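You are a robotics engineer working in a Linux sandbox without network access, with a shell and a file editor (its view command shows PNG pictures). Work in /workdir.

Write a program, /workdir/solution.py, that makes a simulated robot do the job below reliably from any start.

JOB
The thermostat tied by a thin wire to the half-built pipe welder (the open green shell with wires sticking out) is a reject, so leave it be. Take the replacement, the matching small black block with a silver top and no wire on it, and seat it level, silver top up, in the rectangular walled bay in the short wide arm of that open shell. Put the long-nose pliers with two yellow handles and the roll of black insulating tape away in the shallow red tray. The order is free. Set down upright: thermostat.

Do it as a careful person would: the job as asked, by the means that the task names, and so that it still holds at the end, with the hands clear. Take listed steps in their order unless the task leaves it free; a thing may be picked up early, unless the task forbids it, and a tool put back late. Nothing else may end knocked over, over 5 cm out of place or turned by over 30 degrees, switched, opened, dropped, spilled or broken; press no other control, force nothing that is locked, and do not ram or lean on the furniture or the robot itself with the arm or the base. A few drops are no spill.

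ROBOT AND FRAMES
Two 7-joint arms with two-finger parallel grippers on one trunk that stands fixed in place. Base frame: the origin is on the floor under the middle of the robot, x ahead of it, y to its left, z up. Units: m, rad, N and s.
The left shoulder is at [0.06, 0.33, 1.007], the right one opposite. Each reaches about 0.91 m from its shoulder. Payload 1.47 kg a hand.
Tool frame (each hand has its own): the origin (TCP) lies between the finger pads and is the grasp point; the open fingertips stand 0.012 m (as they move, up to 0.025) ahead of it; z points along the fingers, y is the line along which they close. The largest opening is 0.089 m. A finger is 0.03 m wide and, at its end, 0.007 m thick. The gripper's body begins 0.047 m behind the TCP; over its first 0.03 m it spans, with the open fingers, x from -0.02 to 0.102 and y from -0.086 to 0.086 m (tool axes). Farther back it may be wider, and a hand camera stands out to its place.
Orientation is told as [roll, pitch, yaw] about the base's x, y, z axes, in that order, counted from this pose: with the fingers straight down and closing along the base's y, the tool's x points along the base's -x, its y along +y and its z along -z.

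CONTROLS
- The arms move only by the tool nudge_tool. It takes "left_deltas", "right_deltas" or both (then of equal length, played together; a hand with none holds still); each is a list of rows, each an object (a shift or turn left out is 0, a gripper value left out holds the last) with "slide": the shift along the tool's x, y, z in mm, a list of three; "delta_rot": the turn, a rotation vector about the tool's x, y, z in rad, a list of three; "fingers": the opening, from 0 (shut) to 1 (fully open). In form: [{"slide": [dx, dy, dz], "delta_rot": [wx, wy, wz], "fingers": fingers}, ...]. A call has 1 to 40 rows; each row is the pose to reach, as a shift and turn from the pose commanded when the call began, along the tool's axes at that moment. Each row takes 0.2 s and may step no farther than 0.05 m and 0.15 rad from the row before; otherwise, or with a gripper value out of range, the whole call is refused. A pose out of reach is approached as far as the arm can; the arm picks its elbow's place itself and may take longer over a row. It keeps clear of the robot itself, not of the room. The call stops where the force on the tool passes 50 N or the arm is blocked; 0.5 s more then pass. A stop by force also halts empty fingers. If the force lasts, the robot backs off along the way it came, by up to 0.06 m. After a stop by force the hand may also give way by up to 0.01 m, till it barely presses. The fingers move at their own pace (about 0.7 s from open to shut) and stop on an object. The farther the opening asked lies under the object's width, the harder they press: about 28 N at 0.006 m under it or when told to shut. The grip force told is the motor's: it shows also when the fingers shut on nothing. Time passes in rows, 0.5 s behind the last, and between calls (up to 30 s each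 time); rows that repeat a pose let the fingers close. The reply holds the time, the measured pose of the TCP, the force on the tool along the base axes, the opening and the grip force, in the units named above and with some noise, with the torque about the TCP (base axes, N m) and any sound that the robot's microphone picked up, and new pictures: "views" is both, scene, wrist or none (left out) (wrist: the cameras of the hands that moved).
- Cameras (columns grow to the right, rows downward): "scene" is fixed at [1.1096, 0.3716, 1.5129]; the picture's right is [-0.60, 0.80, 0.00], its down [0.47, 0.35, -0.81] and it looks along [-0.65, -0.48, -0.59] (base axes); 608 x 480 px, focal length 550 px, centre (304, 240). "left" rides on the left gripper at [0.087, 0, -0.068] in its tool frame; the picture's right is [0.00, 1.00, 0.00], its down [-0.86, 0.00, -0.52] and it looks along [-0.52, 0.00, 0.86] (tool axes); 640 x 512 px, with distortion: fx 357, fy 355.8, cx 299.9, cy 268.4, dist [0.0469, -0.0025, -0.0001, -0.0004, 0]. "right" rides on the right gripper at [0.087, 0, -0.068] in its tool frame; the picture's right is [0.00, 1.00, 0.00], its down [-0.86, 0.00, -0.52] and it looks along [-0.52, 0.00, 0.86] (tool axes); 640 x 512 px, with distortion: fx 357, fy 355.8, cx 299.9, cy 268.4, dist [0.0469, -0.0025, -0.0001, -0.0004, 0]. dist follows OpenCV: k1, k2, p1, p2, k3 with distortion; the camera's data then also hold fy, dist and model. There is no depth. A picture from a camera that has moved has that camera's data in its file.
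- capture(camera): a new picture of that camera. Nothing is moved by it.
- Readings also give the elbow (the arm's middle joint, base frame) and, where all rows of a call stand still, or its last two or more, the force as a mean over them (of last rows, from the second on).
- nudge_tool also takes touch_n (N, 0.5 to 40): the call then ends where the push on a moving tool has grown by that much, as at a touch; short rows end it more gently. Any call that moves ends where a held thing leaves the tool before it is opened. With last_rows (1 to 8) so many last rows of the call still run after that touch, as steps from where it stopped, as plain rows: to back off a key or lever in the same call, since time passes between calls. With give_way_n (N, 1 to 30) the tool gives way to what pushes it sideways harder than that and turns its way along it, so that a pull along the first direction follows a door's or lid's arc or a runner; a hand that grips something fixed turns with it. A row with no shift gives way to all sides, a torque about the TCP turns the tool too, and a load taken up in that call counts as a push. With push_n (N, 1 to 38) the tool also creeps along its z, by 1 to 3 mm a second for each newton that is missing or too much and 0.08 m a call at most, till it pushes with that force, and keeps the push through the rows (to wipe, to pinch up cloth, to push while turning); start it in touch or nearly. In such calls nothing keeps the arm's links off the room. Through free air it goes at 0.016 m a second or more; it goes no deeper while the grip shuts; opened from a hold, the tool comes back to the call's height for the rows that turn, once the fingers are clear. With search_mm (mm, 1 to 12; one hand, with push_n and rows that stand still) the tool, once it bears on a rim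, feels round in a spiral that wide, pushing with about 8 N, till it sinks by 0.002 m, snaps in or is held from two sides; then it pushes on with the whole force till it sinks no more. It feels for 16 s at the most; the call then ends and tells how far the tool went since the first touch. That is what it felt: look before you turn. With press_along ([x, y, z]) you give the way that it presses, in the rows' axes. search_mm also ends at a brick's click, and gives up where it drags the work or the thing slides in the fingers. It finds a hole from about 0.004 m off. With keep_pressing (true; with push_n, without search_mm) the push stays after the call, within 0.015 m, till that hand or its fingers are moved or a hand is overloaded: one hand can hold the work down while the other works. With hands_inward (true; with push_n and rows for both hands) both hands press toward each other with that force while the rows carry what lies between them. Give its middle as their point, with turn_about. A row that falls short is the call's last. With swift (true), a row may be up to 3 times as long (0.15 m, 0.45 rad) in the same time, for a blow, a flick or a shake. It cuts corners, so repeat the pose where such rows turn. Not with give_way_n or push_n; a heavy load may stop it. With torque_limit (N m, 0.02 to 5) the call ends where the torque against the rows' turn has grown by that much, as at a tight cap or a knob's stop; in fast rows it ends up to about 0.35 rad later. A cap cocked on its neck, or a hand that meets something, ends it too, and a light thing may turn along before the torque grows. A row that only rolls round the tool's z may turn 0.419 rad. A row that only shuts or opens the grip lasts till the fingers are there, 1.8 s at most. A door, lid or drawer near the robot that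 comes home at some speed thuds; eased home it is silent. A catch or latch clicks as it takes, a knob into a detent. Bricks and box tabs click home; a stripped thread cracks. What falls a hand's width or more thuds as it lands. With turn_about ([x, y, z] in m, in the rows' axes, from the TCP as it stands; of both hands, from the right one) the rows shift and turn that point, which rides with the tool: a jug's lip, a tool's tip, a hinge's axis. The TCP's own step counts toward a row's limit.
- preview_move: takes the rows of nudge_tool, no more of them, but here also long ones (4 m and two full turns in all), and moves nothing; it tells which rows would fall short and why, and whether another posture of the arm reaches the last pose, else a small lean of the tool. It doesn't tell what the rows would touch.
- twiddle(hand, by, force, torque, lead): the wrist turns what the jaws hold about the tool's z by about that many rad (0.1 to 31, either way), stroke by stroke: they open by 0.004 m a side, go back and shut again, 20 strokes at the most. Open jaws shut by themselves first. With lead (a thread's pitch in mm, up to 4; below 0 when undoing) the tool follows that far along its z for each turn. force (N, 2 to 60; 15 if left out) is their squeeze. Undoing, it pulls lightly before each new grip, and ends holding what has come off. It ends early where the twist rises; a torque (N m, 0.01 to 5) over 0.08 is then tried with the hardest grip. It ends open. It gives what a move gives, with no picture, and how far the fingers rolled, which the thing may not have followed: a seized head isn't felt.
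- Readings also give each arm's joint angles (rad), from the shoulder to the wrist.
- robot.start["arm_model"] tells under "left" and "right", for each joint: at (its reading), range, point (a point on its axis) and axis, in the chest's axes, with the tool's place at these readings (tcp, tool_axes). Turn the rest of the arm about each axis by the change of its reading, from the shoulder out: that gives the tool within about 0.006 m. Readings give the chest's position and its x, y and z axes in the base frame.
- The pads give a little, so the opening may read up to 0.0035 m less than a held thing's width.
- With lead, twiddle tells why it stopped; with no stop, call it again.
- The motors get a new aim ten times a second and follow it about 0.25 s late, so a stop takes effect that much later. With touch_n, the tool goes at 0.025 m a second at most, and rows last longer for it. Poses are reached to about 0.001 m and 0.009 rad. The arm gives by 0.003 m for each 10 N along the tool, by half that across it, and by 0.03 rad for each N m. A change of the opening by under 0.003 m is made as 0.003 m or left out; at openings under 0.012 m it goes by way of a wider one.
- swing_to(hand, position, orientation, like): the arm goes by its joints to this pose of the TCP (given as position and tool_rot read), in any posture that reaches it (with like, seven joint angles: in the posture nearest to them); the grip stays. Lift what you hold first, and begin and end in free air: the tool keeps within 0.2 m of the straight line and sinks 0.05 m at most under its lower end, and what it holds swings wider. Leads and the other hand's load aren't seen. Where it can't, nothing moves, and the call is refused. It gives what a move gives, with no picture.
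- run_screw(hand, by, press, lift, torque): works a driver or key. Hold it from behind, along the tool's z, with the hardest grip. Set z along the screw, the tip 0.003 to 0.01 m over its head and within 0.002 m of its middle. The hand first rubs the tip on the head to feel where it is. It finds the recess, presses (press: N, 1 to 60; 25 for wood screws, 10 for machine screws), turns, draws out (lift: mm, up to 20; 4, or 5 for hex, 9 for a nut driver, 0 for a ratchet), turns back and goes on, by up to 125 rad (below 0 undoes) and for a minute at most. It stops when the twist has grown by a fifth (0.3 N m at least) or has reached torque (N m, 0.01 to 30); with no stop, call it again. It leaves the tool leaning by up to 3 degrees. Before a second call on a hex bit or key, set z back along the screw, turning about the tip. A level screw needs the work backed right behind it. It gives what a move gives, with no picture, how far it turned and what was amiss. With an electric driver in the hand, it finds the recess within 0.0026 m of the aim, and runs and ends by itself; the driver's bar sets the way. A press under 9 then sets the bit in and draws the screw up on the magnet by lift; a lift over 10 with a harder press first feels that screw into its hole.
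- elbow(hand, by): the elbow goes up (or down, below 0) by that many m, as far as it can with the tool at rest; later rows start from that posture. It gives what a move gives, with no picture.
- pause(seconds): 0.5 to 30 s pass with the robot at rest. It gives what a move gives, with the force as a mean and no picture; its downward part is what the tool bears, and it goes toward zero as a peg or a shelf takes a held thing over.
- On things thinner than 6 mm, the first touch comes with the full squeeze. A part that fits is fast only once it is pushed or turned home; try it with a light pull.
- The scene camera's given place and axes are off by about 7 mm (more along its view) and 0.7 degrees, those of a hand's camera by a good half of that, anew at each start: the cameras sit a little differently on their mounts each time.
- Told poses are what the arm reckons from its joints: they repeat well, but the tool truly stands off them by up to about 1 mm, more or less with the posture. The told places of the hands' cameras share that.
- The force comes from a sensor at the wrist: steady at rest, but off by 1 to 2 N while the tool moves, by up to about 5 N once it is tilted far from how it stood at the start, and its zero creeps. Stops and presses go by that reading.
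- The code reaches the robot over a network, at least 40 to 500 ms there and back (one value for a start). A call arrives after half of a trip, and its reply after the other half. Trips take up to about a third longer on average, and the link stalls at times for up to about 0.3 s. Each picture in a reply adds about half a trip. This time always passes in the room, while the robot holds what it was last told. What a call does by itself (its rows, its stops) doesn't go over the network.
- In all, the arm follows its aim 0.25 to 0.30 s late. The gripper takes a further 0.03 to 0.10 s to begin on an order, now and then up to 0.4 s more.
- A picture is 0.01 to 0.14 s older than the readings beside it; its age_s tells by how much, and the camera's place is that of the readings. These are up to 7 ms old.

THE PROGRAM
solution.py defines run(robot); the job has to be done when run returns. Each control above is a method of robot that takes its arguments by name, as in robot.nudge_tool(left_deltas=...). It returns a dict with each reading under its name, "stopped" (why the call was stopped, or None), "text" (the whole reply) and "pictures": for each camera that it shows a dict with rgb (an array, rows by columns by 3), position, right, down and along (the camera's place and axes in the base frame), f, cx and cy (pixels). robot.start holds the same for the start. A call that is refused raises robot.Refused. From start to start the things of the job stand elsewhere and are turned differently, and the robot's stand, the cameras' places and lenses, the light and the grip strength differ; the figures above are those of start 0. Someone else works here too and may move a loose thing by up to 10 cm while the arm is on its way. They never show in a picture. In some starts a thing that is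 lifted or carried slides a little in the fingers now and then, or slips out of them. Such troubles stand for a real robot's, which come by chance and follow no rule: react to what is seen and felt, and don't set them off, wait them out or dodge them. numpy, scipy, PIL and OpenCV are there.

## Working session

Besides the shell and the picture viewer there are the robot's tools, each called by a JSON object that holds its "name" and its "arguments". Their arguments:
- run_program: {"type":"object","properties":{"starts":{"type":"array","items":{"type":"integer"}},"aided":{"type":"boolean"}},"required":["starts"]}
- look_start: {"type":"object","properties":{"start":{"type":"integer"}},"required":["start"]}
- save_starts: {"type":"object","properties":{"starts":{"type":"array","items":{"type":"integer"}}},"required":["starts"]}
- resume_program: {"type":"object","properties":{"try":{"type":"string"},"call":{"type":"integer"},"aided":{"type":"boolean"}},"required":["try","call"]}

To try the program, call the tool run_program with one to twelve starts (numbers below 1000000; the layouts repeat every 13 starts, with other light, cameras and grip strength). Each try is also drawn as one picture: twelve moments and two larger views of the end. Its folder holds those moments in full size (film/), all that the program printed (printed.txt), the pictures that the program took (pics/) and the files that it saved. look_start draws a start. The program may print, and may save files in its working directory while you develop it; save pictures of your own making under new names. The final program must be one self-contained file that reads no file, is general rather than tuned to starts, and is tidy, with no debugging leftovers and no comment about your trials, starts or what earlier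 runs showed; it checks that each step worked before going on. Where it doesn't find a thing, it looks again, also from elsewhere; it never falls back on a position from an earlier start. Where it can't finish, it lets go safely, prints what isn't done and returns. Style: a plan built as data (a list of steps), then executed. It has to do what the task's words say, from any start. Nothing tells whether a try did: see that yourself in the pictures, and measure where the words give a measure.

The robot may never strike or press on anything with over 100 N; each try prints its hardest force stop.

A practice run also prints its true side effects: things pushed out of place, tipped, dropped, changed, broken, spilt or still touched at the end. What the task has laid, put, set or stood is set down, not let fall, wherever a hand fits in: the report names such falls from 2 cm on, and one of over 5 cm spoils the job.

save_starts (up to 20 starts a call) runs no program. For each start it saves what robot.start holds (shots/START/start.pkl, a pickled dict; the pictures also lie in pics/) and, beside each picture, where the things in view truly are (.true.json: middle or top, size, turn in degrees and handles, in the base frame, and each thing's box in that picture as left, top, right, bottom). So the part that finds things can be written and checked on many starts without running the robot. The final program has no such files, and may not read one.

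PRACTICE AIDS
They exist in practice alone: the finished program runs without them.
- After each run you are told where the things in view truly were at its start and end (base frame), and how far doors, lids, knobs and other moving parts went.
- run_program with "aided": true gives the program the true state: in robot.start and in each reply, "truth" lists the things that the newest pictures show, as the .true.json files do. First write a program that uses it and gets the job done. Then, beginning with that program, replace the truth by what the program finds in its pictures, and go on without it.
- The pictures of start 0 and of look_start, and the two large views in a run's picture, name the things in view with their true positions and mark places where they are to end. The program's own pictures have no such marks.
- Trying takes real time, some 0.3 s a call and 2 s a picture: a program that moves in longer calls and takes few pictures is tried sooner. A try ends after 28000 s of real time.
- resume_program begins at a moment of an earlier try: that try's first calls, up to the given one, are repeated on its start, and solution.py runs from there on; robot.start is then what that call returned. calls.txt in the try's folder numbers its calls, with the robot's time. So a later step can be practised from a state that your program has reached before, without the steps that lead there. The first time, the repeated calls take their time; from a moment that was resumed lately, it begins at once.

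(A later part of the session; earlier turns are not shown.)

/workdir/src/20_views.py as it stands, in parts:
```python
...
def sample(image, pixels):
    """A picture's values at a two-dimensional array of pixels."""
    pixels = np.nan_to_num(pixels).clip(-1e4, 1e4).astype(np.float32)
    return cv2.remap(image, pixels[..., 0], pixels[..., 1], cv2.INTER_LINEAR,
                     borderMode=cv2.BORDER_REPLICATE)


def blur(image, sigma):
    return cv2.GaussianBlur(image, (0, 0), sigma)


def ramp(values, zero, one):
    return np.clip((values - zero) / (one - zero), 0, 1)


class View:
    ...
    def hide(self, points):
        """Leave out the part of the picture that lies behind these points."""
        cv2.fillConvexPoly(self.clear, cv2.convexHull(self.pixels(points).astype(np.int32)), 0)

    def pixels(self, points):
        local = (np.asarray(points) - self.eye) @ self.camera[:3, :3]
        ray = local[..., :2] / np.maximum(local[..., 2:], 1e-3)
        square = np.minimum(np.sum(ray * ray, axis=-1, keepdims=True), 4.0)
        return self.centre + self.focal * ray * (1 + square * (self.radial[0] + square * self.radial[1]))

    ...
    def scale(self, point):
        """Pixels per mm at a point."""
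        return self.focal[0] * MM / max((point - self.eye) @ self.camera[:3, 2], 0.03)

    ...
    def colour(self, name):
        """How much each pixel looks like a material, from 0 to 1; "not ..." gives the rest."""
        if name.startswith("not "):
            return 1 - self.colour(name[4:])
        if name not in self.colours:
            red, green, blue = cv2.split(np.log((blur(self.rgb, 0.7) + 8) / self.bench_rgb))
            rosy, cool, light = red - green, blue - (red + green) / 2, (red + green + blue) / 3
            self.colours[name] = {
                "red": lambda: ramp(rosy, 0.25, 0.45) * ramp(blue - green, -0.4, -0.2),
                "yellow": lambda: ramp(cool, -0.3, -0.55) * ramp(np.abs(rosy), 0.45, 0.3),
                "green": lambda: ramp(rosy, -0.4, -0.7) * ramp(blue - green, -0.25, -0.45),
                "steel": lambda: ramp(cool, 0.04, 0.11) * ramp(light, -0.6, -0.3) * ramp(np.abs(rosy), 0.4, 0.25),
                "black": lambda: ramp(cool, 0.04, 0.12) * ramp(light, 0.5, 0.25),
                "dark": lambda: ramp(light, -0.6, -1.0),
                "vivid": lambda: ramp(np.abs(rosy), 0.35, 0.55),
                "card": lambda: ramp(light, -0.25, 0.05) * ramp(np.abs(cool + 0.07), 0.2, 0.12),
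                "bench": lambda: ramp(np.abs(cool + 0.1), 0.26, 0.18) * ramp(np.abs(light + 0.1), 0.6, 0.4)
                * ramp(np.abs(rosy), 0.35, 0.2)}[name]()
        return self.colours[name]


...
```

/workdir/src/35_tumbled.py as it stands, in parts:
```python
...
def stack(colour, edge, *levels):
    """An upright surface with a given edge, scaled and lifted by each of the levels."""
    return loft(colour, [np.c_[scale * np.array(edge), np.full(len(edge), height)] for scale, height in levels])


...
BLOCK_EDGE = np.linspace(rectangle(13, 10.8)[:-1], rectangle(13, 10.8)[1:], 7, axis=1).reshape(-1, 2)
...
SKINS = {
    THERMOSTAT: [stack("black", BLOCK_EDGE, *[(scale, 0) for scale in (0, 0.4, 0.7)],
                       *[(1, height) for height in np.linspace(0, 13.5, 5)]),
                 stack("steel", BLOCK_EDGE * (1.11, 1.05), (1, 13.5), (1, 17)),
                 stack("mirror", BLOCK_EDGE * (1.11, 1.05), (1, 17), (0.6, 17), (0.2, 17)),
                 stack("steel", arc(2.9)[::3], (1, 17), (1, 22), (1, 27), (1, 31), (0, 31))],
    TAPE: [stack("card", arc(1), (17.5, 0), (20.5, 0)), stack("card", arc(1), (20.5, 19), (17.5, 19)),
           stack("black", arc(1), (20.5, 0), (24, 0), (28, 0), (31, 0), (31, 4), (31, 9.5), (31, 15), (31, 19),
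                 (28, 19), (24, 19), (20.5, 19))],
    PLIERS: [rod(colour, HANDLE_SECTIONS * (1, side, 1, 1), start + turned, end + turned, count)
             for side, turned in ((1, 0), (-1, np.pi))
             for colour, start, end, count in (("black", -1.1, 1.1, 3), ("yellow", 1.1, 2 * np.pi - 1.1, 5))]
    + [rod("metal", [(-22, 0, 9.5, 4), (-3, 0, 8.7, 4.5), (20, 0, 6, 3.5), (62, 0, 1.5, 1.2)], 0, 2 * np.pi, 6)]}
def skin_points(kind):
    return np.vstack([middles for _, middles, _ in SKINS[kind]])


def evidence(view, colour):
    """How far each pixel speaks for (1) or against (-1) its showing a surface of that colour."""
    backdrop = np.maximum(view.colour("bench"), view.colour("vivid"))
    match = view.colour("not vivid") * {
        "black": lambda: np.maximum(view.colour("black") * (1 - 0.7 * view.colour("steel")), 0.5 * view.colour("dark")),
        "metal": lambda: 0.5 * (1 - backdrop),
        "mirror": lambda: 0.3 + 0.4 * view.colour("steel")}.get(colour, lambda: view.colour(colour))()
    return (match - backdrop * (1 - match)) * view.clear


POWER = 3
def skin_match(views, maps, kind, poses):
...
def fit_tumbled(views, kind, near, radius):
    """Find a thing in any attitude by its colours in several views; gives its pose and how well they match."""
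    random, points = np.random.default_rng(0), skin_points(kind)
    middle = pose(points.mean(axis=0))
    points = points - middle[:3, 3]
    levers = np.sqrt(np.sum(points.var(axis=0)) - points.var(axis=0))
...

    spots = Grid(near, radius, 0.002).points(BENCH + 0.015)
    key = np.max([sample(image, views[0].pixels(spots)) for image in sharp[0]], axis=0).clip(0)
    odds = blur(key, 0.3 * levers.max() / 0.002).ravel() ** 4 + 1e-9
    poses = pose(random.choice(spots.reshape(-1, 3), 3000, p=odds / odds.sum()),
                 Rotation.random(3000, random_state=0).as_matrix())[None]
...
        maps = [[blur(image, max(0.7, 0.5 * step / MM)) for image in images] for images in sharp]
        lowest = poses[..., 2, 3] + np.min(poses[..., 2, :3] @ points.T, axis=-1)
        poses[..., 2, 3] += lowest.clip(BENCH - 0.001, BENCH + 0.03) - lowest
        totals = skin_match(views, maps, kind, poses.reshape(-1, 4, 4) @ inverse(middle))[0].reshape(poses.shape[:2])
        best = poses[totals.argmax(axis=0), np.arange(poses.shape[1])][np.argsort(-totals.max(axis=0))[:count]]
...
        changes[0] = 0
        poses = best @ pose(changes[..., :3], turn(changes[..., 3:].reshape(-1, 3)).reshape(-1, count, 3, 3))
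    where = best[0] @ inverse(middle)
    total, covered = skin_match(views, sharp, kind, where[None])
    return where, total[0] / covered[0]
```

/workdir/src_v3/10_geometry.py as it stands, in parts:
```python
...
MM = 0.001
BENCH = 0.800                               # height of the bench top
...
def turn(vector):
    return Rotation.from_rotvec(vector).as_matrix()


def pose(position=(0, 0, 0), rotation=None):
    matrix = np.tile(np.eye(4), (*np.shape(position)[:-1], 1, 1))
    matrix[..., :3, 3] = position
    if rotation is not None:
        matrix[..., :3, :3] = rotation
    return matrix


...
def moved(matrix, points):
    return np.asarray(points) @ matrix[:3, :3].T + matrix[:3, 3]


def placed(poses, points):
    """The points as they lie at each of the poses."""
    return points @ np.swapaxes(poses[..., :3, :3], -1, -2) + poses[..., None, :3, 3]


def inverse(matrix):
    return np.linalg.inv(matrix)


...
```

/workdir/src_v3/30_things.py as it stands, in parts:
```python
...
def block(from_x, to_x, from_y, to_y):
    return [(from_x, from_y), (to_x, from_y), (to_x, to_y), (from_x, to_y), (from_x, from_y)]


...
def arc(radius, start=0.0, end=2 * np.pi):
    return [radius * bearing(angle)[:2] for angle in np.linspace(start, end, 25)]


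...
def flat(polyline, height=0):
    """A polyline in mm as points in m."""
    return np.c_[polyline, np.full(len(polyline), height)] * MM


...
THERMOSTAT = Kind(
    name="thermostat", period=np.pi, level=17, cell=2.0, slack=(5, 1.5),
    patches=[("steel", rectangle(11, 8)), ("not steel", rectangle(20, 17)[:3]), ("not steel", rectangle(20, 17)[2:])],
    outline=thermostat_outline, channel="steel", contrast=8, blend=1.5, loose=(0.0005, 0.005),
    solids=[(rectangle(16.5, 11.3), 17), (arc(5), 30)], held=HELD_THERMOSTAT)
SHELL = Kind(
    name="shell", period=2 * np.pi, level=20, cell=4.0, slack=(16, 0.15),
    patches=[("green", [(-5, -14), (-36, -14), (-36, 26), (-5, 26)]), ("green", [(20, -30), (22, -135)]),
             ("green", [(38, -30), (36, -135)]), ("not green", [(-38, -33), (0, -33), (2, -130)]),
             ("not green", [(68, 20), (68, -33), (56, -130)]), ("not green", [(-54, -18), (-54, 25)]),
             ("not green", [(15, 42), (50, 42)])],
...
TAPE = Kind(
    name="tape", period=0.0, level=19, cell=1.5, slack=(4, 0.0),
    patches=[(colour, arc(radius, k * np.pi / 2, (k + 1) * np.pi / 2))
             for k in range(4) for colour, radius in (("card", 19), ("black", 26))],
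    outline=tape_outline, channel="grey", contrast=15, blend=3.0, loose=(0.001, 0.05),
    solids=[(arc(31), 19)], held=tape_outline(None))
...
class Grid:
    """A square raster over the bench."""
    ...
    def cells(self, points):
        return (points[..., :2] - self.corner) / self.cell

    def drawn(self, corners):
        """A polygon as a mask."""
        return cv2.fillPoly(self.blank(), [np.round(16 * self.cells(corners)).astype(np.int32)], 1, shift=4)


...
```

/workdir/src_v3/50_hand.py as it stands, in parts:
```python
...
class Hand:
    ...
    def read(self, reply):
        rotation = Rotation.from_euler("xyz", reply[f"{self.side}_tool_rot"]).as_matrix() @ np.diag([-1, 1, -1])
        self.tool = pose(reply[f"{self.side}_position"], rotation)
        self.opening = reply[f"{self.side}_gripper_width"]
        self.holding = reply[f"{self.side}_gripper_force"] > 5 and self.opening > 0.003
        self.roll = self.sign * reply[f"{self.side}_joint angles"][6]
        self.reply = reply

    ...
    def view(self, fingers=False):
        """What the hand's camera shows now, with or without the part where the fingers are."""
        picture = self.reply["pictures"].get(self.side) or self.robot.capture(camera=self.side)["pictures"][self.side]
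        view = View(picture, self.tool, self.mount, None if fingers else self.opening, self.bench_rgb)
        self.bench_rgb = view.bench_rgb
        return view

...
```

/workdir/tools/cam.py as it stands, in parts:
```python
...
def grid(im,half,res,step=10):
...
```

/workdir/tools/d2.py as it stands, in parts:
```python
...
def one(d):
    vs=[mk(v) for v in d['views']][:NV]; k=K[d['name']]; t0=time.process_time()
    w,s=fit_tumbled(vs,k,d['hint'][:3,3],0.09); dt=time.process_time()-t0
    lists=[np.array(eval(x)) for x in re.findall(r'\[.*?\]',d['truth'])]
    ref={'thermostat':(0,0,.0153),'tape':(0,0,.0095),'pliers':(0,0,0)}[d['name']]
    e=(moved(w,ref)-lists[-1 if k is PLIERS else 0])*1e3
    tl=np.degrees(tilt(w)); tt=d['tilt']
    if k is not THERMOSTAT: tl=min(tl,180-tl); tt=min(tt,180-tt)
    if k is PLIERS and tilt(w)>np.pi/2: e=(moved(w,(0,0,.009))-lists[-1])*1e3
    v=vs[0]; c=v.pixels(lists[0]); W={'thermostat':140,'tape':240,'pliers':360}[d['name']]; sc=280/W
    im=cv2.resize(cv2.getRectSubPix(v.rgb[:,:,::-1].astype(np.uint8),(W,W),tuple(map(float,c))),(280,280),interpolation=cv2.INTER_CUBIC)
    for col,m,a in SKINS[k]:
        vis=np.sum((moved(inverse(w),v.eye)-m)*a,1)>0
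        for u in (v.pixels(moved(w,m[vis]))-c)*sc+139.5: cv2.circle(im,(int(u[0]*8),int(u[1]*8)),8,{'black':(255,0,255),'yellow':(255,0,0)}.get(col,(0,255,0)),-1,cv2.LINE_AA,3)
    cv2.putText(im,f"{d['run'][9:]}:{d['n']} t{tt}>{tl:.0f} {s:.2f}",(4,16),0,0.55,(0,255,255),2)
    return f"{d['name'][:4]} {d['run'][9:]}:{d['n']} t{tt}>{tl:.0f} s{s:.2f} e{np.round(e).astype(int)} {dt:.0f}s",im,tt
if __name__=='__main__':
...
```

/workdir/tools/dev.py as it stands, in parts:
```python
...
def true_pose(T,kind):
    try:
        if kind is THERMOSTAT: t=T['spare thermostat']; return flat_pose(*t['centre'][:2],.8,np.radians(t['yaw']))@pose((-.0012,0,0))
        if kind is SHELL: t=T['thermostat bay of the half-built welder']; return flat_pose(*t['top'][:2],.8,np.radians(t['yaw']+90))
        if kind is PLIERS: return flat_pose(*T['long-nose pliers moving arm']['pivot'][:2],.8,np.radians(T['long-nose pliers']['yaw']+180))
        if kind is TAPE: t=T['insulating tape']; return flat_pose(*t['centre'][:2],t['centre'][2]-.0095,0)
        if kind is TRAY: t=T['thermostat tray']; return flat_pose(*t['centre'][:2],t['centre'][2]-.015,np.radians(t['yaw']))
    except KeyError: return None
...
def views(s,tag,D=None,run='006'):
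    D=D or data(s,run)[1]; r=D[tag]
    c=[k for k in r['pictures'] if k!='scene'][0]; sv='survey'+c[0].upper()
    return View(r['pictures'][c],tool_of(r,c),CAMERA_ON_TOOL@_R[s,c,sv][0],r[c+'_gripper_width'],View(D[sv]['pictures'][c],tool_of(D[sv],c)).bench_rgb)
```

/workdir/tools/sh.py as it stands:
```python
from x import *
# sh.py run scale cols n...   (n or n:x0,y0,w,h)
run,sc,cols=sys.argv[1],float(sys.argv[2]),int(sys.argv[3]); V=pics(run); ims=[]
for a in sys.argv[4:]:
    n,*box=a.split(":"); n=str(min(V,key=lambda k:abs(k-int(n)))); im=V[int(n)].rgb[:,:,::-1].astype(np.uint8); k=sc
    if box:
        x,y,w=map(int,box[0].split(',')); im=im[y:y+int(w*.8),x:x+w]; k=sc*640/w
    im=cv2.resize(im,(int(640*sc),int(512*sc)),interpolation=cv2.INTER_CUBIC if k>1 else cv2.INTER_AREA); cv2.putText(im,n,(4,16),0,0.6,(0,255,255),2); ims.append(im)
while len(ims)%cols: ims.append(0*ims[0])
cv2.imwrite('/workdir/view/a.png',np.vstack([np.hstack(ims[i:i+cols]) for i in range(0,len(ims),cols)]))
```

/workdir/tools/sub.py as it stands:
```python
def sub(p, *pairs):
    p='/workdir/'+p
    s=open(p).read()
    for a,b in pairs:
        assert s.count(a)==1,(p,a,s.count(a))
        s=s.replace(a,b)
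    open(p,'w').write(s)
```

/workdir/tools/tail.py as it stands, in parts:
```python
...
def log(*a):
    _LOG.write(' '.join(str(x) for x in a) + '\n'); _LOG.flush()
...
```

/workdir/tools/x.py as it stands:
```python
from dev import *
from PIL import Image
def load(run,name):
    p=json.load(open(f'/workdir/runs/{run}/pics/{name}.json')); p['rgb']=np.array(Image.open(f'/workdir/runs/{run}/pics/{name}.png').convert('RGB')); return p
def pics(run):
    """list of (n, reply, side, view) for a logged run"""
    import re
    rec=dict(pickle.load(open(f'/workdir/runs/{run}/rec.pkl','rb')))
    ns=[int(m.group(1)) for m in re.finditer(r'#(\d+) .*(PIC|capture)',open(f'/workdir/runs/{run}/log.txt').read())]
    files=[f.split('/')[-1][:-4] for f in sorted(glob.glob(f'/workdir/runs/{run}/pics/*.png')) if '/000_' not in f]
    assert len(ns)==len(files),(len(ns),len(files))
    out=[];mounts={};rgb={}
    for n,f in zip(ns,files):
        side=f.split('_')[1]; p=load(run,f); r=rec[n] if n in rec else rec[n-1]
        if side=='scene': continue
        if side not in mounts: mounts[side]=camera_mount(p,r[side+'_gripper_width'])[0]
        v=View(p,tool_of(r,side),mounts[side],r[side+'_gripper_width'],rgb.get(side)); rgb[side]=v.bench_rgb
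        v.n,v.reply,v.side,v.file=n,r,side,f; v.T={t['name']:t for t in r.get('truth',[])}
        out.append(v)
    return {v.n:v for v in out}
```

View /workdir/view/a.png

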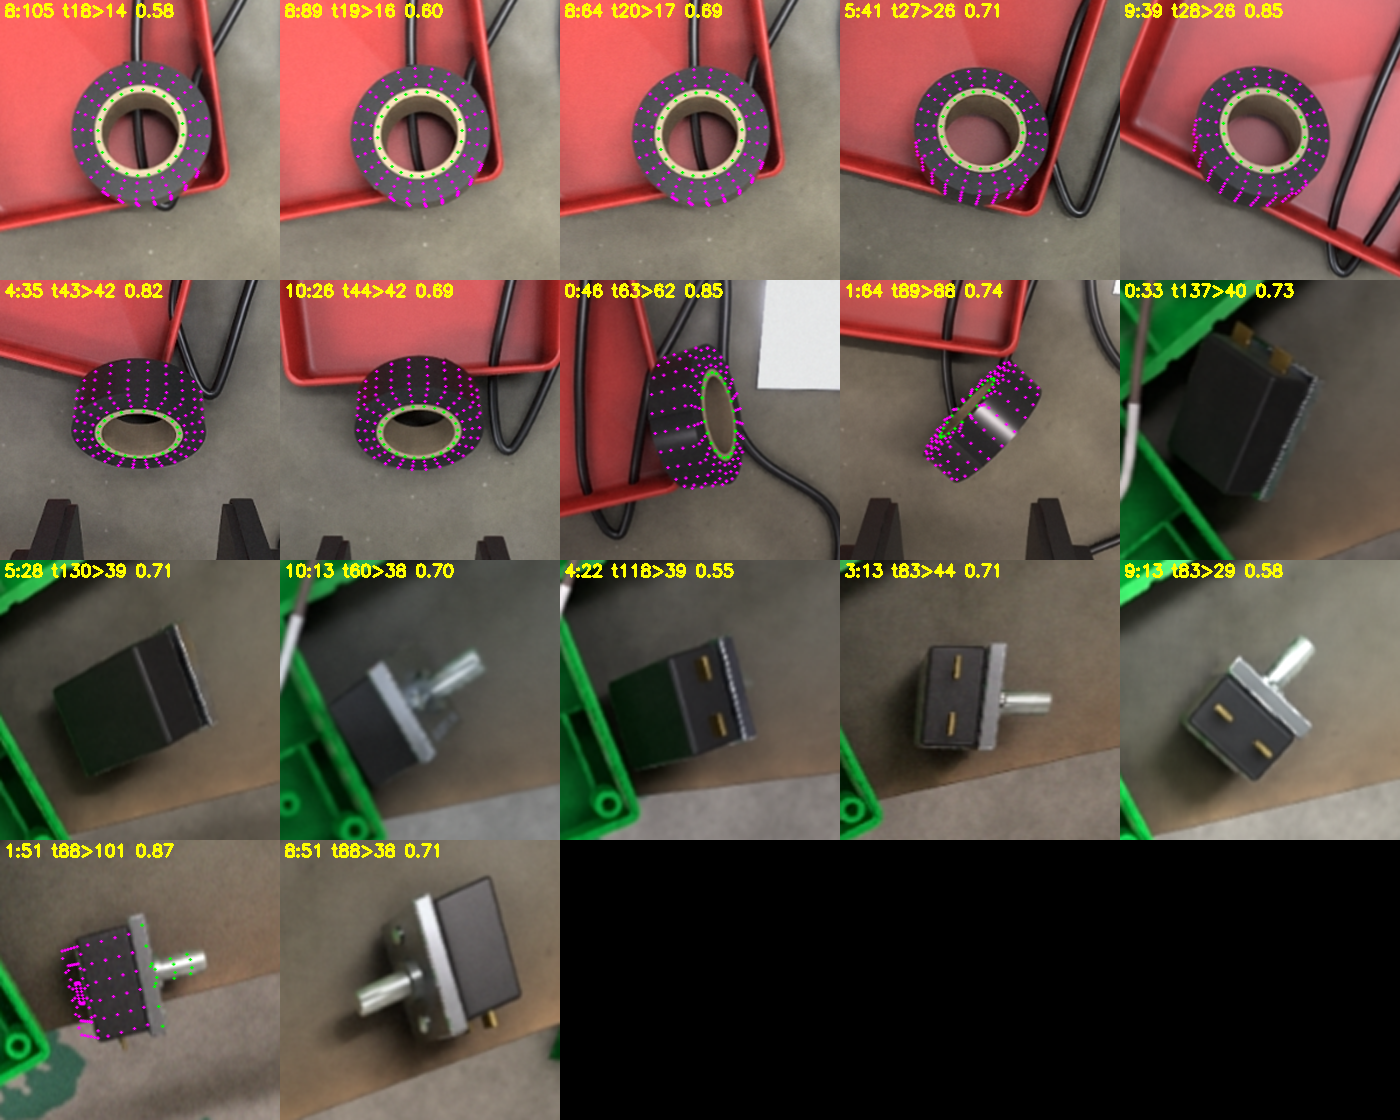

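```bash
cd /workdir; python - <<'E'
import sys; sys.path.insert(0,'tools')
from sub import sub
sub('src/35_tumbled.py',
('''    return (match - backdrop * (1 - match)) * view.clear
''','''    match = match * ramp(cv2.blur(match, (width, width)), 0.8, 0.4)     # a wide expanse of it is something else
    return (match - backdrop * (1 - match)) * view.clear
'''),
('def evidence(view, colour):','def evidence(view, colour, width):'),
('''    sharp = [[evidence(view, colour) for colour, _, _ in SKINS[kind]] for view in views]
''','''    width = int(2 * np.ptp(points, axis=0).max() / MM * views[0].scale(near))
    sharp = [[evidence(view, colour, width) for colour, _, _ in SKINS[kind]] for view in views]
'''),
('''    odds = blur(key, 0.3 * levers.max() / 0.002).ravel() ** 4 + 1e-9
''','''    odds = (blur(key, 0.3 * levers.max() / 0.002) ** 3 * ramp(np.linalg.norm(spots - near, axis=-1), 1.3 * radius, 0)).ravel() + 1e-9
'''),
('POWER = 3','import os; POWER = float(os.environ.get("POWER", 2))'))
E
cd tools; time python d2.py 3 thermostat tape | paste - - 
```

```text
tape 3:43 t0>4 s0.42 e[-1  0  1] 11s	tape 9:25 t0>1 s0.67 e[0 0 4] 7s
tape 3:26 t5>71 s0.04 e[  84 -138   24] 7s	tape 8:105 t18>15 s0.57 e[ 1 -1  2] 8s
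tape 8:89 t19>16 s0.58 e[ 0 -1  1] 9s	tape 8:64 t20>18 s0.69 e[ 1 -1  2] 8s
tape 5:41 t27>26 s0.72 e[1 0 1] 8s	tape 9:39 t28>26 s0.80 e[1 0 2] 7s
tape 4:35 t43>42 s0.78 e[0 0 1] 8s	tape 10:26 t44>42 s0.68 e[0 0 0] 8s
tape 0:46 t63>62 s0.81 e[ 0  0 -1] 9s	tape 1:64 t89>88 s0.74 e[ 0  0 -1] 8s
ther 0:13 t0>35 s0.60 e[ 5 98 22] 7s	ther 1:13 t0>35 s0.61 e[ 16 105  20] 9s
ther 1:28 t0>27 s0.61 e[0 0 3] 8s	ther 5:13 t0>35 s0.56 e[16 97 21] 7s
ther 8:13 t0>37 s0.58 e[ 19 101  20] 6s	ther 8:28 t0>8 s0.60 e[-2  0  1] 6s
ther 0:33 t137>37 s0.57 e[ 0 95 23] 6s	ther 5:28 t130>37 s0.54 e[  9 104  25] 5s
ther 10:13 t60>38 s0.46 e[10 93 21] 7s	ther 4:22 t118>34 s0.37 e[14 98 22] 6s
ther 3:13 t83>38 s0.51 e[ 17 109  20] 6s	ther 9:13 t83>31 s0.49 e[  9 113  20] 5s
ther 1:51 t88>99 s0.74 e[1 0 2] 5s	ther 8:51 t88>37 s0.55 e[ 15 142  25] 5s
real	1m39.949s
user	2m40.010s
sys	0m27.428s
```

View /workdir/view/a.png

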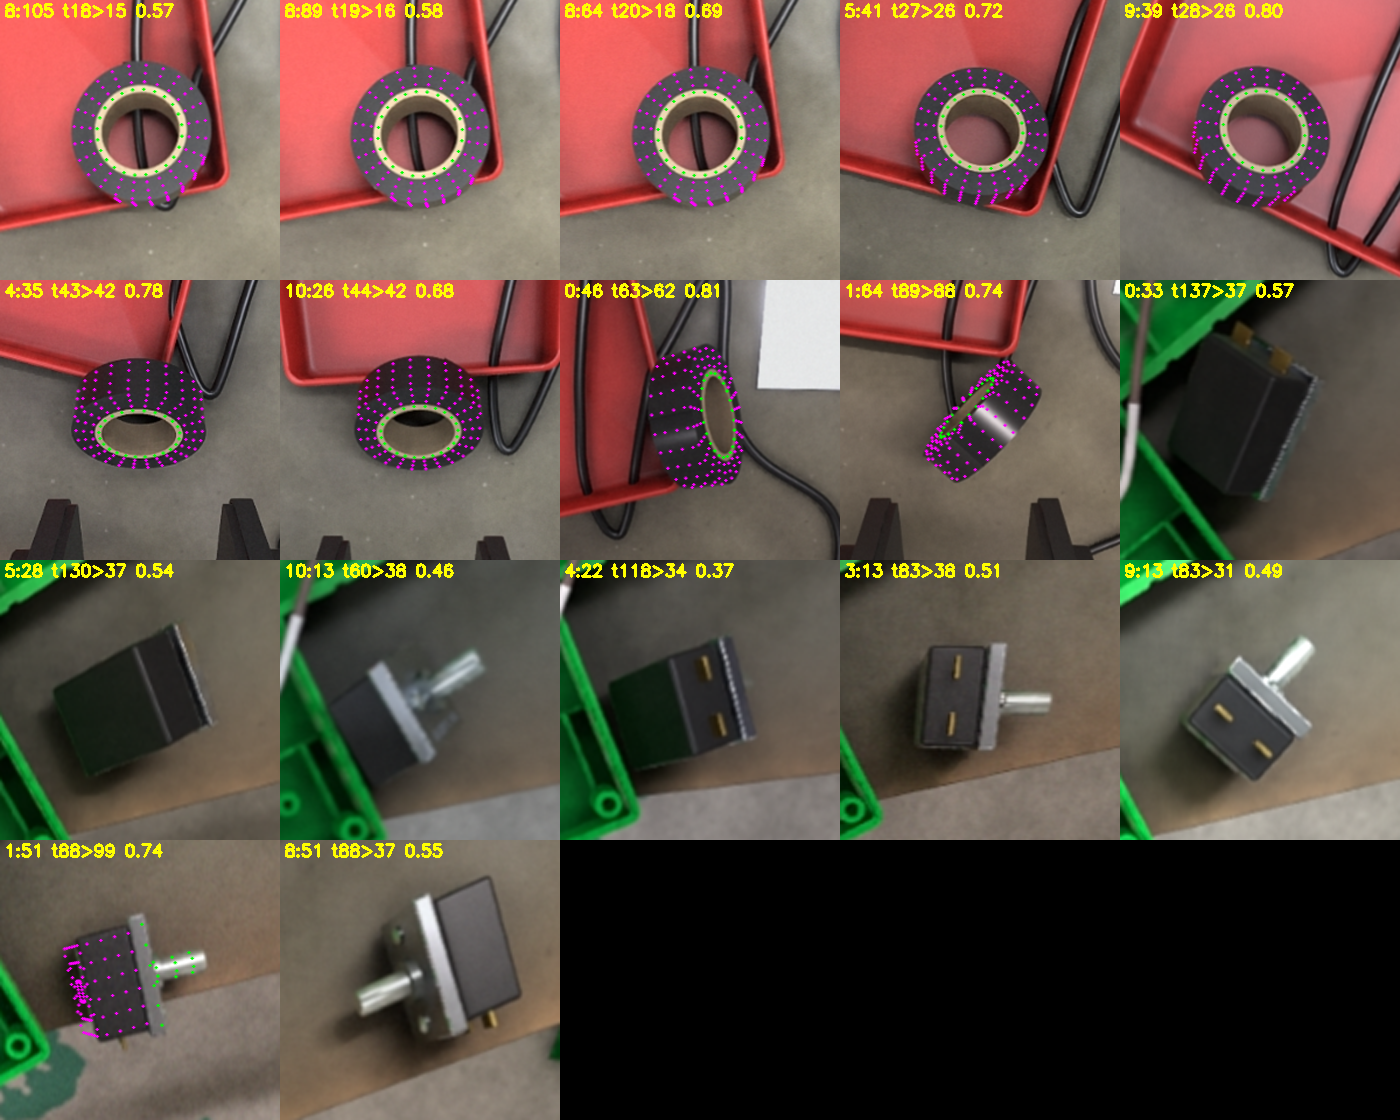

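```bash
cd /workdir/tools; python sh.py 022_start3 0.8 3 13 14 15
```

```text
(no output)
```

View /workdir/view/a.png

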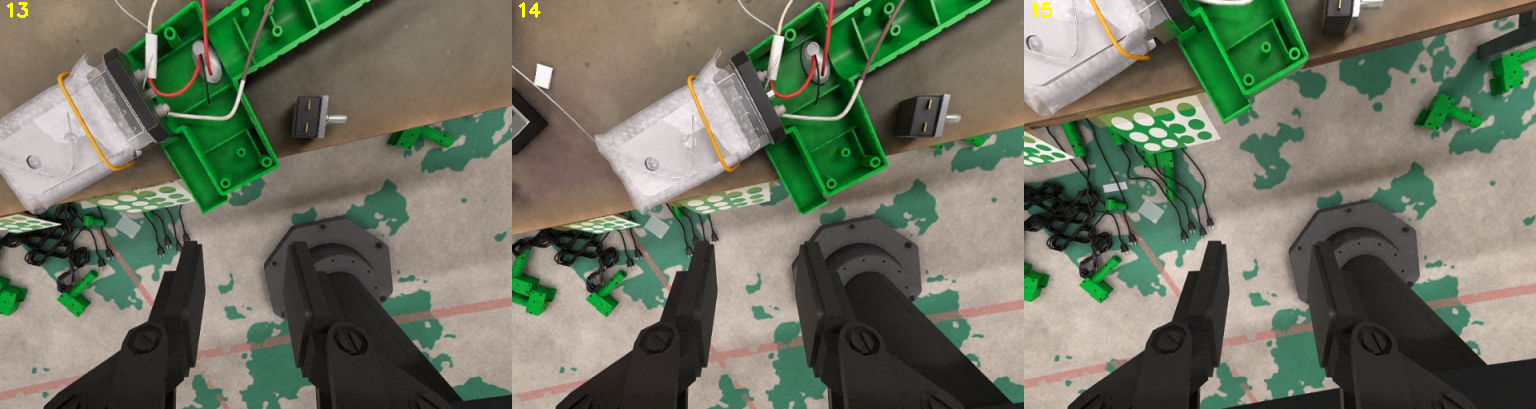

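```bash
cd /workdir; python - <<'E'
import sys; sys.path.insert(0,'tools')
from sub import sub
sub('src/35_tumbled.py',
('(1 - 0.7 * view.colour("steel"))','(1 - 0.4 * view.colour("steel"))'),
('''[0].reshape(poses.shape[:2])
''','''[0].reshape(poses.shape[:2])
        totals *= ramp(np.linalg.norm(poses[..., :2, 3] - near[:2], axis=-1), 3 * radius, 0)
'''))
sub('tools/d2.py',('''    w,s=fit_tumbled(''','''    if k is THERMOSTAT:
        sh=true_pose({**vs[0].T,**vs[1].T},SHELL)
        if sh is not None:
            for v in vs: v.hide(moved(sh,np.vstack([flat(block(3,60,21,125)),flat(block(3,60,21,125),42)])))
    w,s=fit_tumbled('''))
E
cd tools; time python d2.py 2 thermostat | paste - - 
```

```text
ther 0:13 t0>24 s0.64 e[ 1 -3  4] 6s	ther 1:13 t0>20 s0.64 e[ 0 -2  3] 5s
ther 1:28 t0>35 s0.65 e[ 1 -2  4] 4s	ther 5:13 t0>20 s0.65 e[1 0 3] 4s
ther 8:13 t0>16 s0.63 e[ 1 -2  3] 4s	ther 8:28 t0>19 s0.62 e[ 1 -2  3] 6s
ther 0:33 t137>138 s0.59 e[0 1 1] 4s	ther 5:28 t130>28 s0.45 e[-75  27  20] 4s
ther 10:13 t60>67 s0.67 e[0 2 2] 4s	ther 4:22 t118>103 s0.37 e[-46  69  31] 5s
ther 3:13 t83>96 s0.69 e[-1  3  1] 5s	ther 9:13 t83>92 s0.51 e[0 2 0] 4s
ther 1:51 t88>100 s0.88 e[1 1 2] 4s	ther 8:51 t88>86 s0.59 e[0 1 1] 4s
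real	0m36.574s
user	0m55.471s
sys	0m9.598s
```

View /workdir/view/a.png

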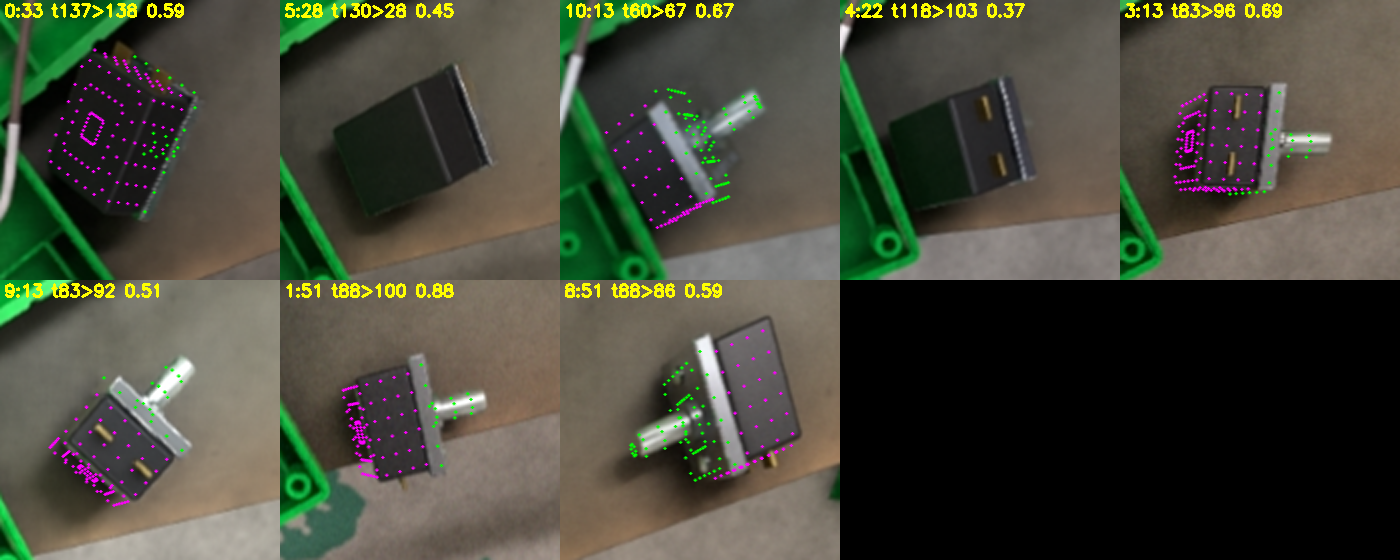

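```bash
cd /workdir; python - <<'E'
import sys; sys.path.insert(0,'tools')
from sub import sub
sub('src/35_tumbled.py',
('''                 stack("steel", arc(2.9)[::3]''','''                 stack("edge", BLOCK_EDGE, (0.85, -2), (1.15, 2)),
                 stack("edge", BLOCK_EDGE * (1.11, 1.05), (1.15, 15), (0.85, 19)),
                 *[stack("edge", np.array([(15, 8.8), (11, 12.8)])[::x * y] * (x, y), *[(1, z) for z in (0, 4.5, 9, 13.5)])
                   for x, y in product((1, -1), repeat=2)],
                 stack("steel", arc(2.9)[::3]'''),
('''    backdrop = np.maximum(view.colour("bench"), view.colour("vivid"))
''','''    if colour == "edge":
        logs = np.log(blur(view.rgb, 1.0) + 15)
        return (ramp(np.hypot(*np.gradient(logs, axis=(0, 1))).max(axis=-1), 0.015, 0.05) - 0.5) * 2 * view.clear * view.colour("not vivid")
    backdrop = np.maximum(view.colour("bench"), view.colour("vivid"))
'''))
sub('src/20_views.py',('ramp(np.abs(rosy), 0.35, 0.55)','ramp(np.abs(rosy), 0.45, 0.75)'))
E
cd tools; time python d2.py 2 thermostat | paste - - 
```

```text
ther 0:13 t0>1 s0.76 e[ 1 -1  3] 7s	ther 1:13 t0>6 s0.74 e[0 0 2] 5s
ther 1:28 t0>13 s0.75 e[1 0 2] 7s	ther 5:13 t0>2 s0.74 e[-1  0  0] 7s
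ther 8:13 t0>2 s0.73 e[0 0 1] 6s	ther 8:28 t0>7 s0.70 e[ 1 -1  2] 7s
ther 0:33 t137>137 s0.68 e[0 1 0] 6s	ther 5:28 t130>42 s0.41 e[-72  25  17] 6s
ther 10:13 t60>64 s0.72 e[0 1 2] 5s	ther 4:22 t118>153 s0.65 e[-46  81  30] 5s
ther 3:13 t83>88 s0.80 e[0 1 1] 7s	ther 9:13 t83>173 s0.63 e[-46 112  25] 8s
ther 1:51 t88>92 s0.88 e[ 1 -1  2] 5s	ther 8:51 t88>73 s0.55 e[0 4 7] 8s
real	0m50.202s
user	1m17.258s
sys	0m12.979s
```

View /workdir/view/a.png

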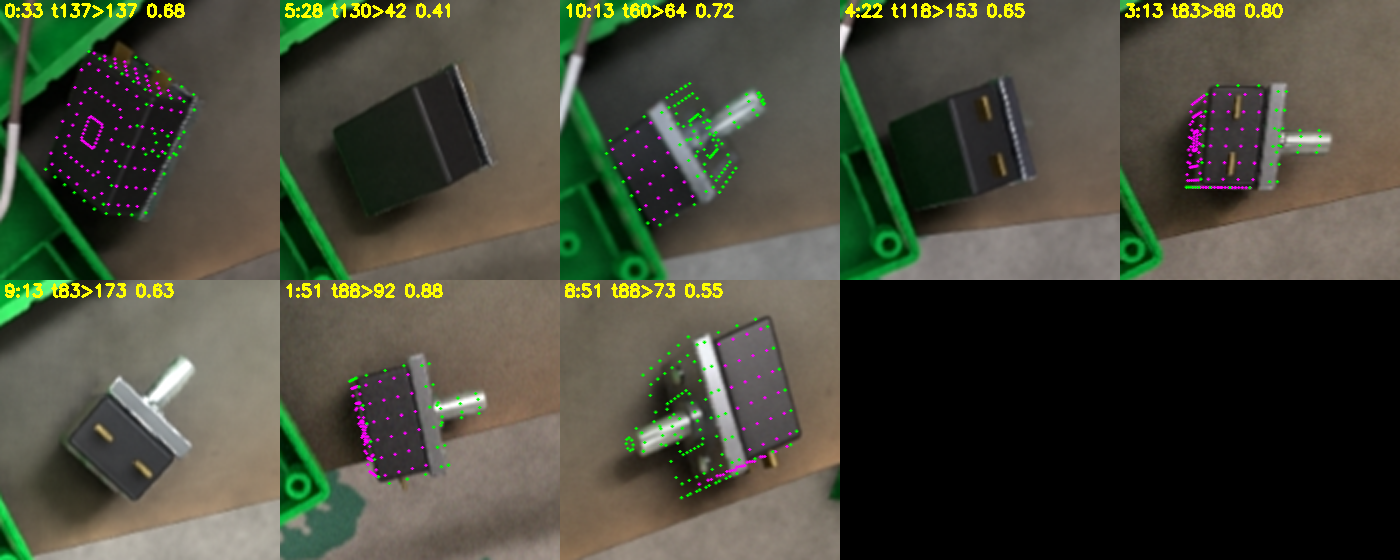

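```bash
cd /workdir; python - <<'E'
import sys; sys.path.insert(0,'tools')
from sub import sub
s=open('src/35_tumbled.py').read()
a=s.index('def evidence')
s=s[:a]+'''def evidence(view, colour, width):
    """How far each pixel speaks for (1) or against (-1) a surface of that colour that is narrower than `width`."""
    dull, backdrop = view.colour("not vivid"), np.maximum(view.colour("bench"), view.colour("vivid"))
    if colour == "edge":
        slopes = np.hypot(*np.gradient(np.log(blur(view.rgb, 1.0) + 15), axis=(0, 1))).max(axis=-1)
        return (2 * ramp(slopes, 0.015, 0.05) - 1) * dull * view.clear
    match = dull * {
        "black": lambda: np.maximum(view.colour("black") * (1 - 0.4 * view.colour("steel")), 0.5 * view.colour("dark")),
        "metal": lambda: 0.5 * (1 - backdrop),
        "mirror": lambda: 0.3 + 0.4 * view.colour("steel")}.get(colour, lambda: view.colour(colour))()
    match = match * ramp(cv2.blur(match, (width, width)), 0.8, 0.4)
    return (match - backdrop * (1 - match)) * view.clear


import os; POWER = float(os.environ.get("POWER", 2))
def skin_match(views, maps, kind, poses):
    """For each pose, the evidence summed over what the views would show of the thing; and how much that is."""
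    total, shown = 0, 0
    for view, images in zip(views, maps):
        eyes = placed(inverse(poses), view.eye[None])
        for (colour, middles, areas) in SKINS[kind]:
            rays = eyes - middles
            seen = np.maximum(np.sum(rays * areas, axis=-1), 0) / np.sum(rays * rays, axis=-1) ** (POWER / 2)
            total = total + np.sum(seen * sample(images[colour], view.pixels(placed(poses, middles))), axis=1)
            shown = shown + seen.sum(axis=1)
    return total, shown


def fit_tumbled(views, kind, grid, chance):
    """Find a thing in any attitude by its colours in several views; gives its pose and how well they match.

    `chance` says for each cell of the grid how likely the thing is to lie there. Many poses are
    drawn; the better ones are varied at random, by less and less.
    """
    random, points, spots = np.random.default_rng(0), skin_points(kind), grid.points(BENCH + 0.015)
    middle = pose(points.mean(axis=0))
    points = points - middle[:3, 3]
    levers = np.sqrt(np.sum(points.var(axis=0)) - points.var(axis=0))
    width = int(2 * np.ptp(points, axis=0).max() / MM * views[0].scale(spots.mean(axis=(0, 1))))
    sharp = [{colour: evidence(view, colour, width) for colour, _, _ in SKINS[kind]} for view in views]
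    signs = np.min([sample(images[SKINS[kind][0][0]], view.pixels(spots)) for view, images in zip(views, sharp)], axis=0)
    odds = (chance * blur(signs.clip(0), 0.3 * levers.max() / grid.cell) ** 2 + 1e-9).ravel()
    poses = pose(random.choice(spots.reshape(-1, 3), 4000, p=odds / odds.sum()),
                 Rotation.random(4000, random_state=0).as_matrix())[None]
    for step, count in zip(np.geomspace(0.006, 0.0003, 16), np.geomspace(60, 2, 16).astype(int)):
        maps = [{colour: blur(image, max(0.7, 500 * step)) for colour, image in images.items()} for images in sharp]
        lowest = poses[..., 2, 3] + np.min(poses[..., 2, :3] @ points.T, axis=-1)
        poses[..., 2, 3] += lowest.clip(BENCH - 0.001, BENCH + 0.03) - lowest
        totals = skin_match(views, maps, kind, poses.reshape(-1, 4, 4) @ inverse(middle))[0].reshape(poses.shape[:2])
        totals *= sample(chance, grid.cells(poses[..., :3, 3]))
        best = poses[totals.argmax(axis=0), np.arange(poses.shape[1])][np.argsort(-totals.max(axis=0))[:count]]
        changes = random.normal(size=(1000 // count, count, 6)) * step * np.r_[1, 1, 1, 1 / levers]
        changes[0] = 0
        poses = best @ pose(changes[..., :3], turn(changes[..., 3:].reshape(-1, 3)).reshape(-1, count, 3, 3))
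    total, shown = skin_match(views, sharp, kind, best[:1] @ inverse(middle))
    return best[0] @ inverse(middle), total[0] / shown[0]
'''
s=s.replace('(("black", -1.1, 1.1, 3), ("yellow", 1.1, 2 * np.pi - 1.1, 5))','(("yellow", 1.1, 2 * np.pi - 1.1, 5), ("black", -1.1, 1.1, 3))')
s=s.replace('''    TAPE: [stack("card", arc(1), (17.5, 0), (20.5, 0)), stack("card", arc(1), (20.5, 19), (17.5, 19)),
           stack("black", arc(1), (20.5, 0), (24, 0), (28, 0), (31, 0), (31, 4), (31, 9.5), (31, 15), (31, 19),
                 (28, 19), (24, 19), (20.5, 19))],''','''    TAPE: [stack("black", arc(1), (20.5, 0), (24, 0), (28, 0), (31, 0), (31, 4), (31, 9.5), (31, 15), (31, 19),
                 (28, 19), (24, 19), (20.5, 19)),
           stack("card", arc(1), (17.5, 0), (20.5, 0)), stack("card", arc(1), (20.5, 19), (17.5, 19)),
           stack("edge", arc(1), (29, -2), (33, 2)), stack("edge", arc(1), (33, 17), (29, 21))],''')
open('src/35_tumbled.py','w').write(s)
s=open('tools/d2.py').read()
a=s.index('    if k is THERMOSTAT:\n        sh'); b=s.index('; dt=')
s=s[:a]+'''    grid=Grid(d['hint'][:3,3],.15,.002); sp=grid.points(0); ch=ramp(np.linalg.norm(sp[...,:2]-d['hint'][:2,3],axis=-1),.2,0)
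    T={**vs[0].T,**vs[1].T}; sh=true_pose(T,SHELL)
    if k is THERMOSTAT: ch=ch*(1-grid.drawn(moved(sh,flat(block(3,60,21,125)))))*(sp[...,0]>sh[0,3]-.04)
    w,s=fit_tumbled(vs,k,grid,ch.astype(np.float32))'''+s[b:]
s=s.replace('''e{np.round(e).astype(int)} {dt:.0f}s"''','''e{np.round(e).astype(int)} d{np.linalg.norm(lists[0][:2]-d['hint'][:2,3])*1e3:.0f} {dt:.0f}s"''')
open('tools/d2.py','w').write(s)
E
cd tools; time python d2.py 2 thermostat tape pliers| paste - - 
```

```text
plie 0:60 t0>3 s0.71 e[ 1  1 -1] d32 6s	plie 1:78 t0>3 s0.70 e[ 0  0 -1] d37 6s
plie 10:40 t0>2 s0.71 e[ 2  0 -1] d39 4s	plie 10:56 t0>3 s0.68 e[1 0 4] d45 4s
plie 3:57 t0>5 s0.59 e[ 0 -1  1] d59 6s	plie 4:81 t0>1 s0.70 e[2 0 2] d21 5s
plie 8:130 t0>6 s0.61 e[ 2 -1  7] d64 6s	plie 9:52 t3>4 s0.66 e[2 0 1] d51 4s
plie 10:87 t12>11 s0.68 e[2 1 0] d41 6s	plie 5:55 t12>13 s0.63 e[-1  1  4] d18 6s
plie 4:65 t13>14 s0.73 e[2 0 0] d34 5s	plie 4:49 t22>20 s0.68 e[4 1 3] d61 4s
plie 9:68 t28>27 s0.72 e[2 0 2] d37 5s	plie 1:105 t40>39 s0.65 e[1 0 3] d29 5s
plie 3:73 t68>68 s0.55 e[ 3 -2  1] d31 6s	tape 3:43 t0>2 s0.73 e[-1 -1  1] d11 5s
tape 9:25 t0>1 s0.81 e[1 0 5] d42 6s	tape 3:26 t5>69 s0.25 e[ 44 134  24] d12 5s
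tape 8:105 t18>17 s0.78 e[ 1 -1  2] d5 5s	tape 8:89 t19>17 s0.78 e[0 0 0] d1 6s
tape 8:64 t20>17 s0.82 e[ 0 -1  1] d7 7s	tape 5:41 t27>25 s0.81 e[1 0 1] d7 6s
tape 9:39 t28>26 s0.89 e[1 0 2] d8 7s	tape 4:35 t43>43 s0.74 e[1 0 1] d39 7s
tape 10:26 t44>43 s0.73 e[0 1 1] d17 5s	tape 0:46 t63>62 s0.76 e[0 0 1] d24 5s
tape 1:64 t89>89 s0.76 e[0 0 1] d40 5s	ther 0:13 t0>1 s0.76 e[ 1 -1  4] d18 7s
ther 1:13 t0>5 s0.74 e[0 0 2] d13 6s	ther 1:28 t0>13 s0.75 e[1 0 2] d29 7s
ther 5:13 t0>3 s0.73 e[-1  0  0] d24 5s	ther 8:13 t0>1 s0.73 e[0 0 2] d14 6s
ther 8:28 t0>5 s0.69 e[ 1 -1  1] d8 7s	ther 0:33 t137>138 s0.68 e[0 1 0] d27 7s
ther 5:28 t130>130 s0.64 e[-1 -1  1] d39 7s	ther 10:13 t60>67 s0.73 e[0 2 2] d37 8s
ther 4:22 t118>110 s0.52 e[ 1 -2 -1] d37 7s	ther 3:13 t83>89 s0.78 e[0 1 1] d46 7s
ther 9:13 t83>98 s0.75 e[-1  3 -2] d55 7s	ther 1:51 t88>96 s0.89 e[1 0 1] d30 6s
ther 8:51 t88>73 s0.55 e[0 4 7] d58 6s	plie 24:67 t67>67 s0.51 e[2 1 3] d0 5s
plie 27:51 t39>38 s0.65 e[2 0 3] d0 6s	
real	2m20.880s
user	3m55.870s
sys	0m20.827s
```

```bash
cd /workdir/tools; POWER=1 python d2.py 2 thermostat tape pliers| sed 's/ d[0-9]* [0-9]*s//' | paste - - -; python sh.py 022_start3 0.6 2 26 27
```

```text
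plie 0:60 t0>3 s0.70 e[ 1  1 -1]	plie 1:78 t0>4 s0.69 e[1 0 0]	plie 10:40 t0>3 s0.71 e[ 2  1 -2]
plie 10:56 t0>3 s0.68 e[1 0 4]	plie 3:57 t0>6 s0.57 e[ 1 -2  5]	plie 4:81 t0>1 s0.69 e[3 0 2]
plie 8:130 t0>7 s0.62 e[1 0 1]	plie 9:52 t3>4 s0.66 e[2 0 1]	plie 10:87 t12>12 s0.67 e[ 2  1 -1]
plie 5:55 t12>12 s0.64 e[-1  1  2]	plie 4:65 t13>15 s0.73 e[ 2  0 -1]	plie 4:49 t22>20 s0.70 e[3 1 2]
plie 9:68 t28>27 s0.72 e[3 0 0]	plie 1:105 t40>39 s0.64 e[1 0 2]	plie 3:73 t68>69 s0.55 e[ 8 -2  2]
tape 3:43 t0>2 s0.73 e[-1 -1  1]	tape 9:25 t0>3 s0.84 e[0 0 3]	tape 3:26 t5>68 s0.23 e[ 47 130  29]
tape 8:105 t18>16 s0.77 e[ 1 -1  2]	tape 8:89 t19>16 s0.78 e[0 0 0]	tape 8:64 t20>18 s0.82 e[ 0 -1  1]
tape 5:41 t27>25 s0.81 e[1 0 1]	tape 9:39 t28>26 s0.89 e[1 0 1]	tape 4:35 t43>42 s0.74 e[0 0 1]
tape 10:26 t44>43 s0.73 e[0 1 1]	tape 0:46 t63>62 s0.77 e[0 0 0]	tape 1:64 t89>89 s0.75 e[ 0  0 -1]
ther 0:13 t0>1 s0.76 e[ 1 -1  3]	ther 1:13 t0>5 s0.74 e[0 0 2]	ther 1:28 t0>15 s0.75 e[1 0 2]
ther 5:13 t0>3 s0.73 e[-1  0  0]	ther 8:13 t0>2 s0.73 e[0 0 1]	ther 8:28 t0>6 s0.69 e[ 1 -1  1]
ther 0:33 t137>137 s0.68 e[0 1 0]	ther 5:28 t130>130 s0.64 e[-1 -1  1]	ther 10:13 t60>62 s0.73 e[0 0 0]
ther 4:22 t118>108 s0.51 e[ 0 -2 -1]	ther 3:13 t83>90 s0.76 e[0 0 0]	ther 9:13 t83>99 s0.73 e[-2  3 -2]
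ther 1:51 t88>94 s0.88 e[1 0 0]	ther 8:51 t88>88 s0.66 e[ 0  0 -1]	plie 24:67 t67>68 s0.50 e[2 1 2]
plie 27:51 t39>37 s0.64 e[ 0  2 -3]		
```

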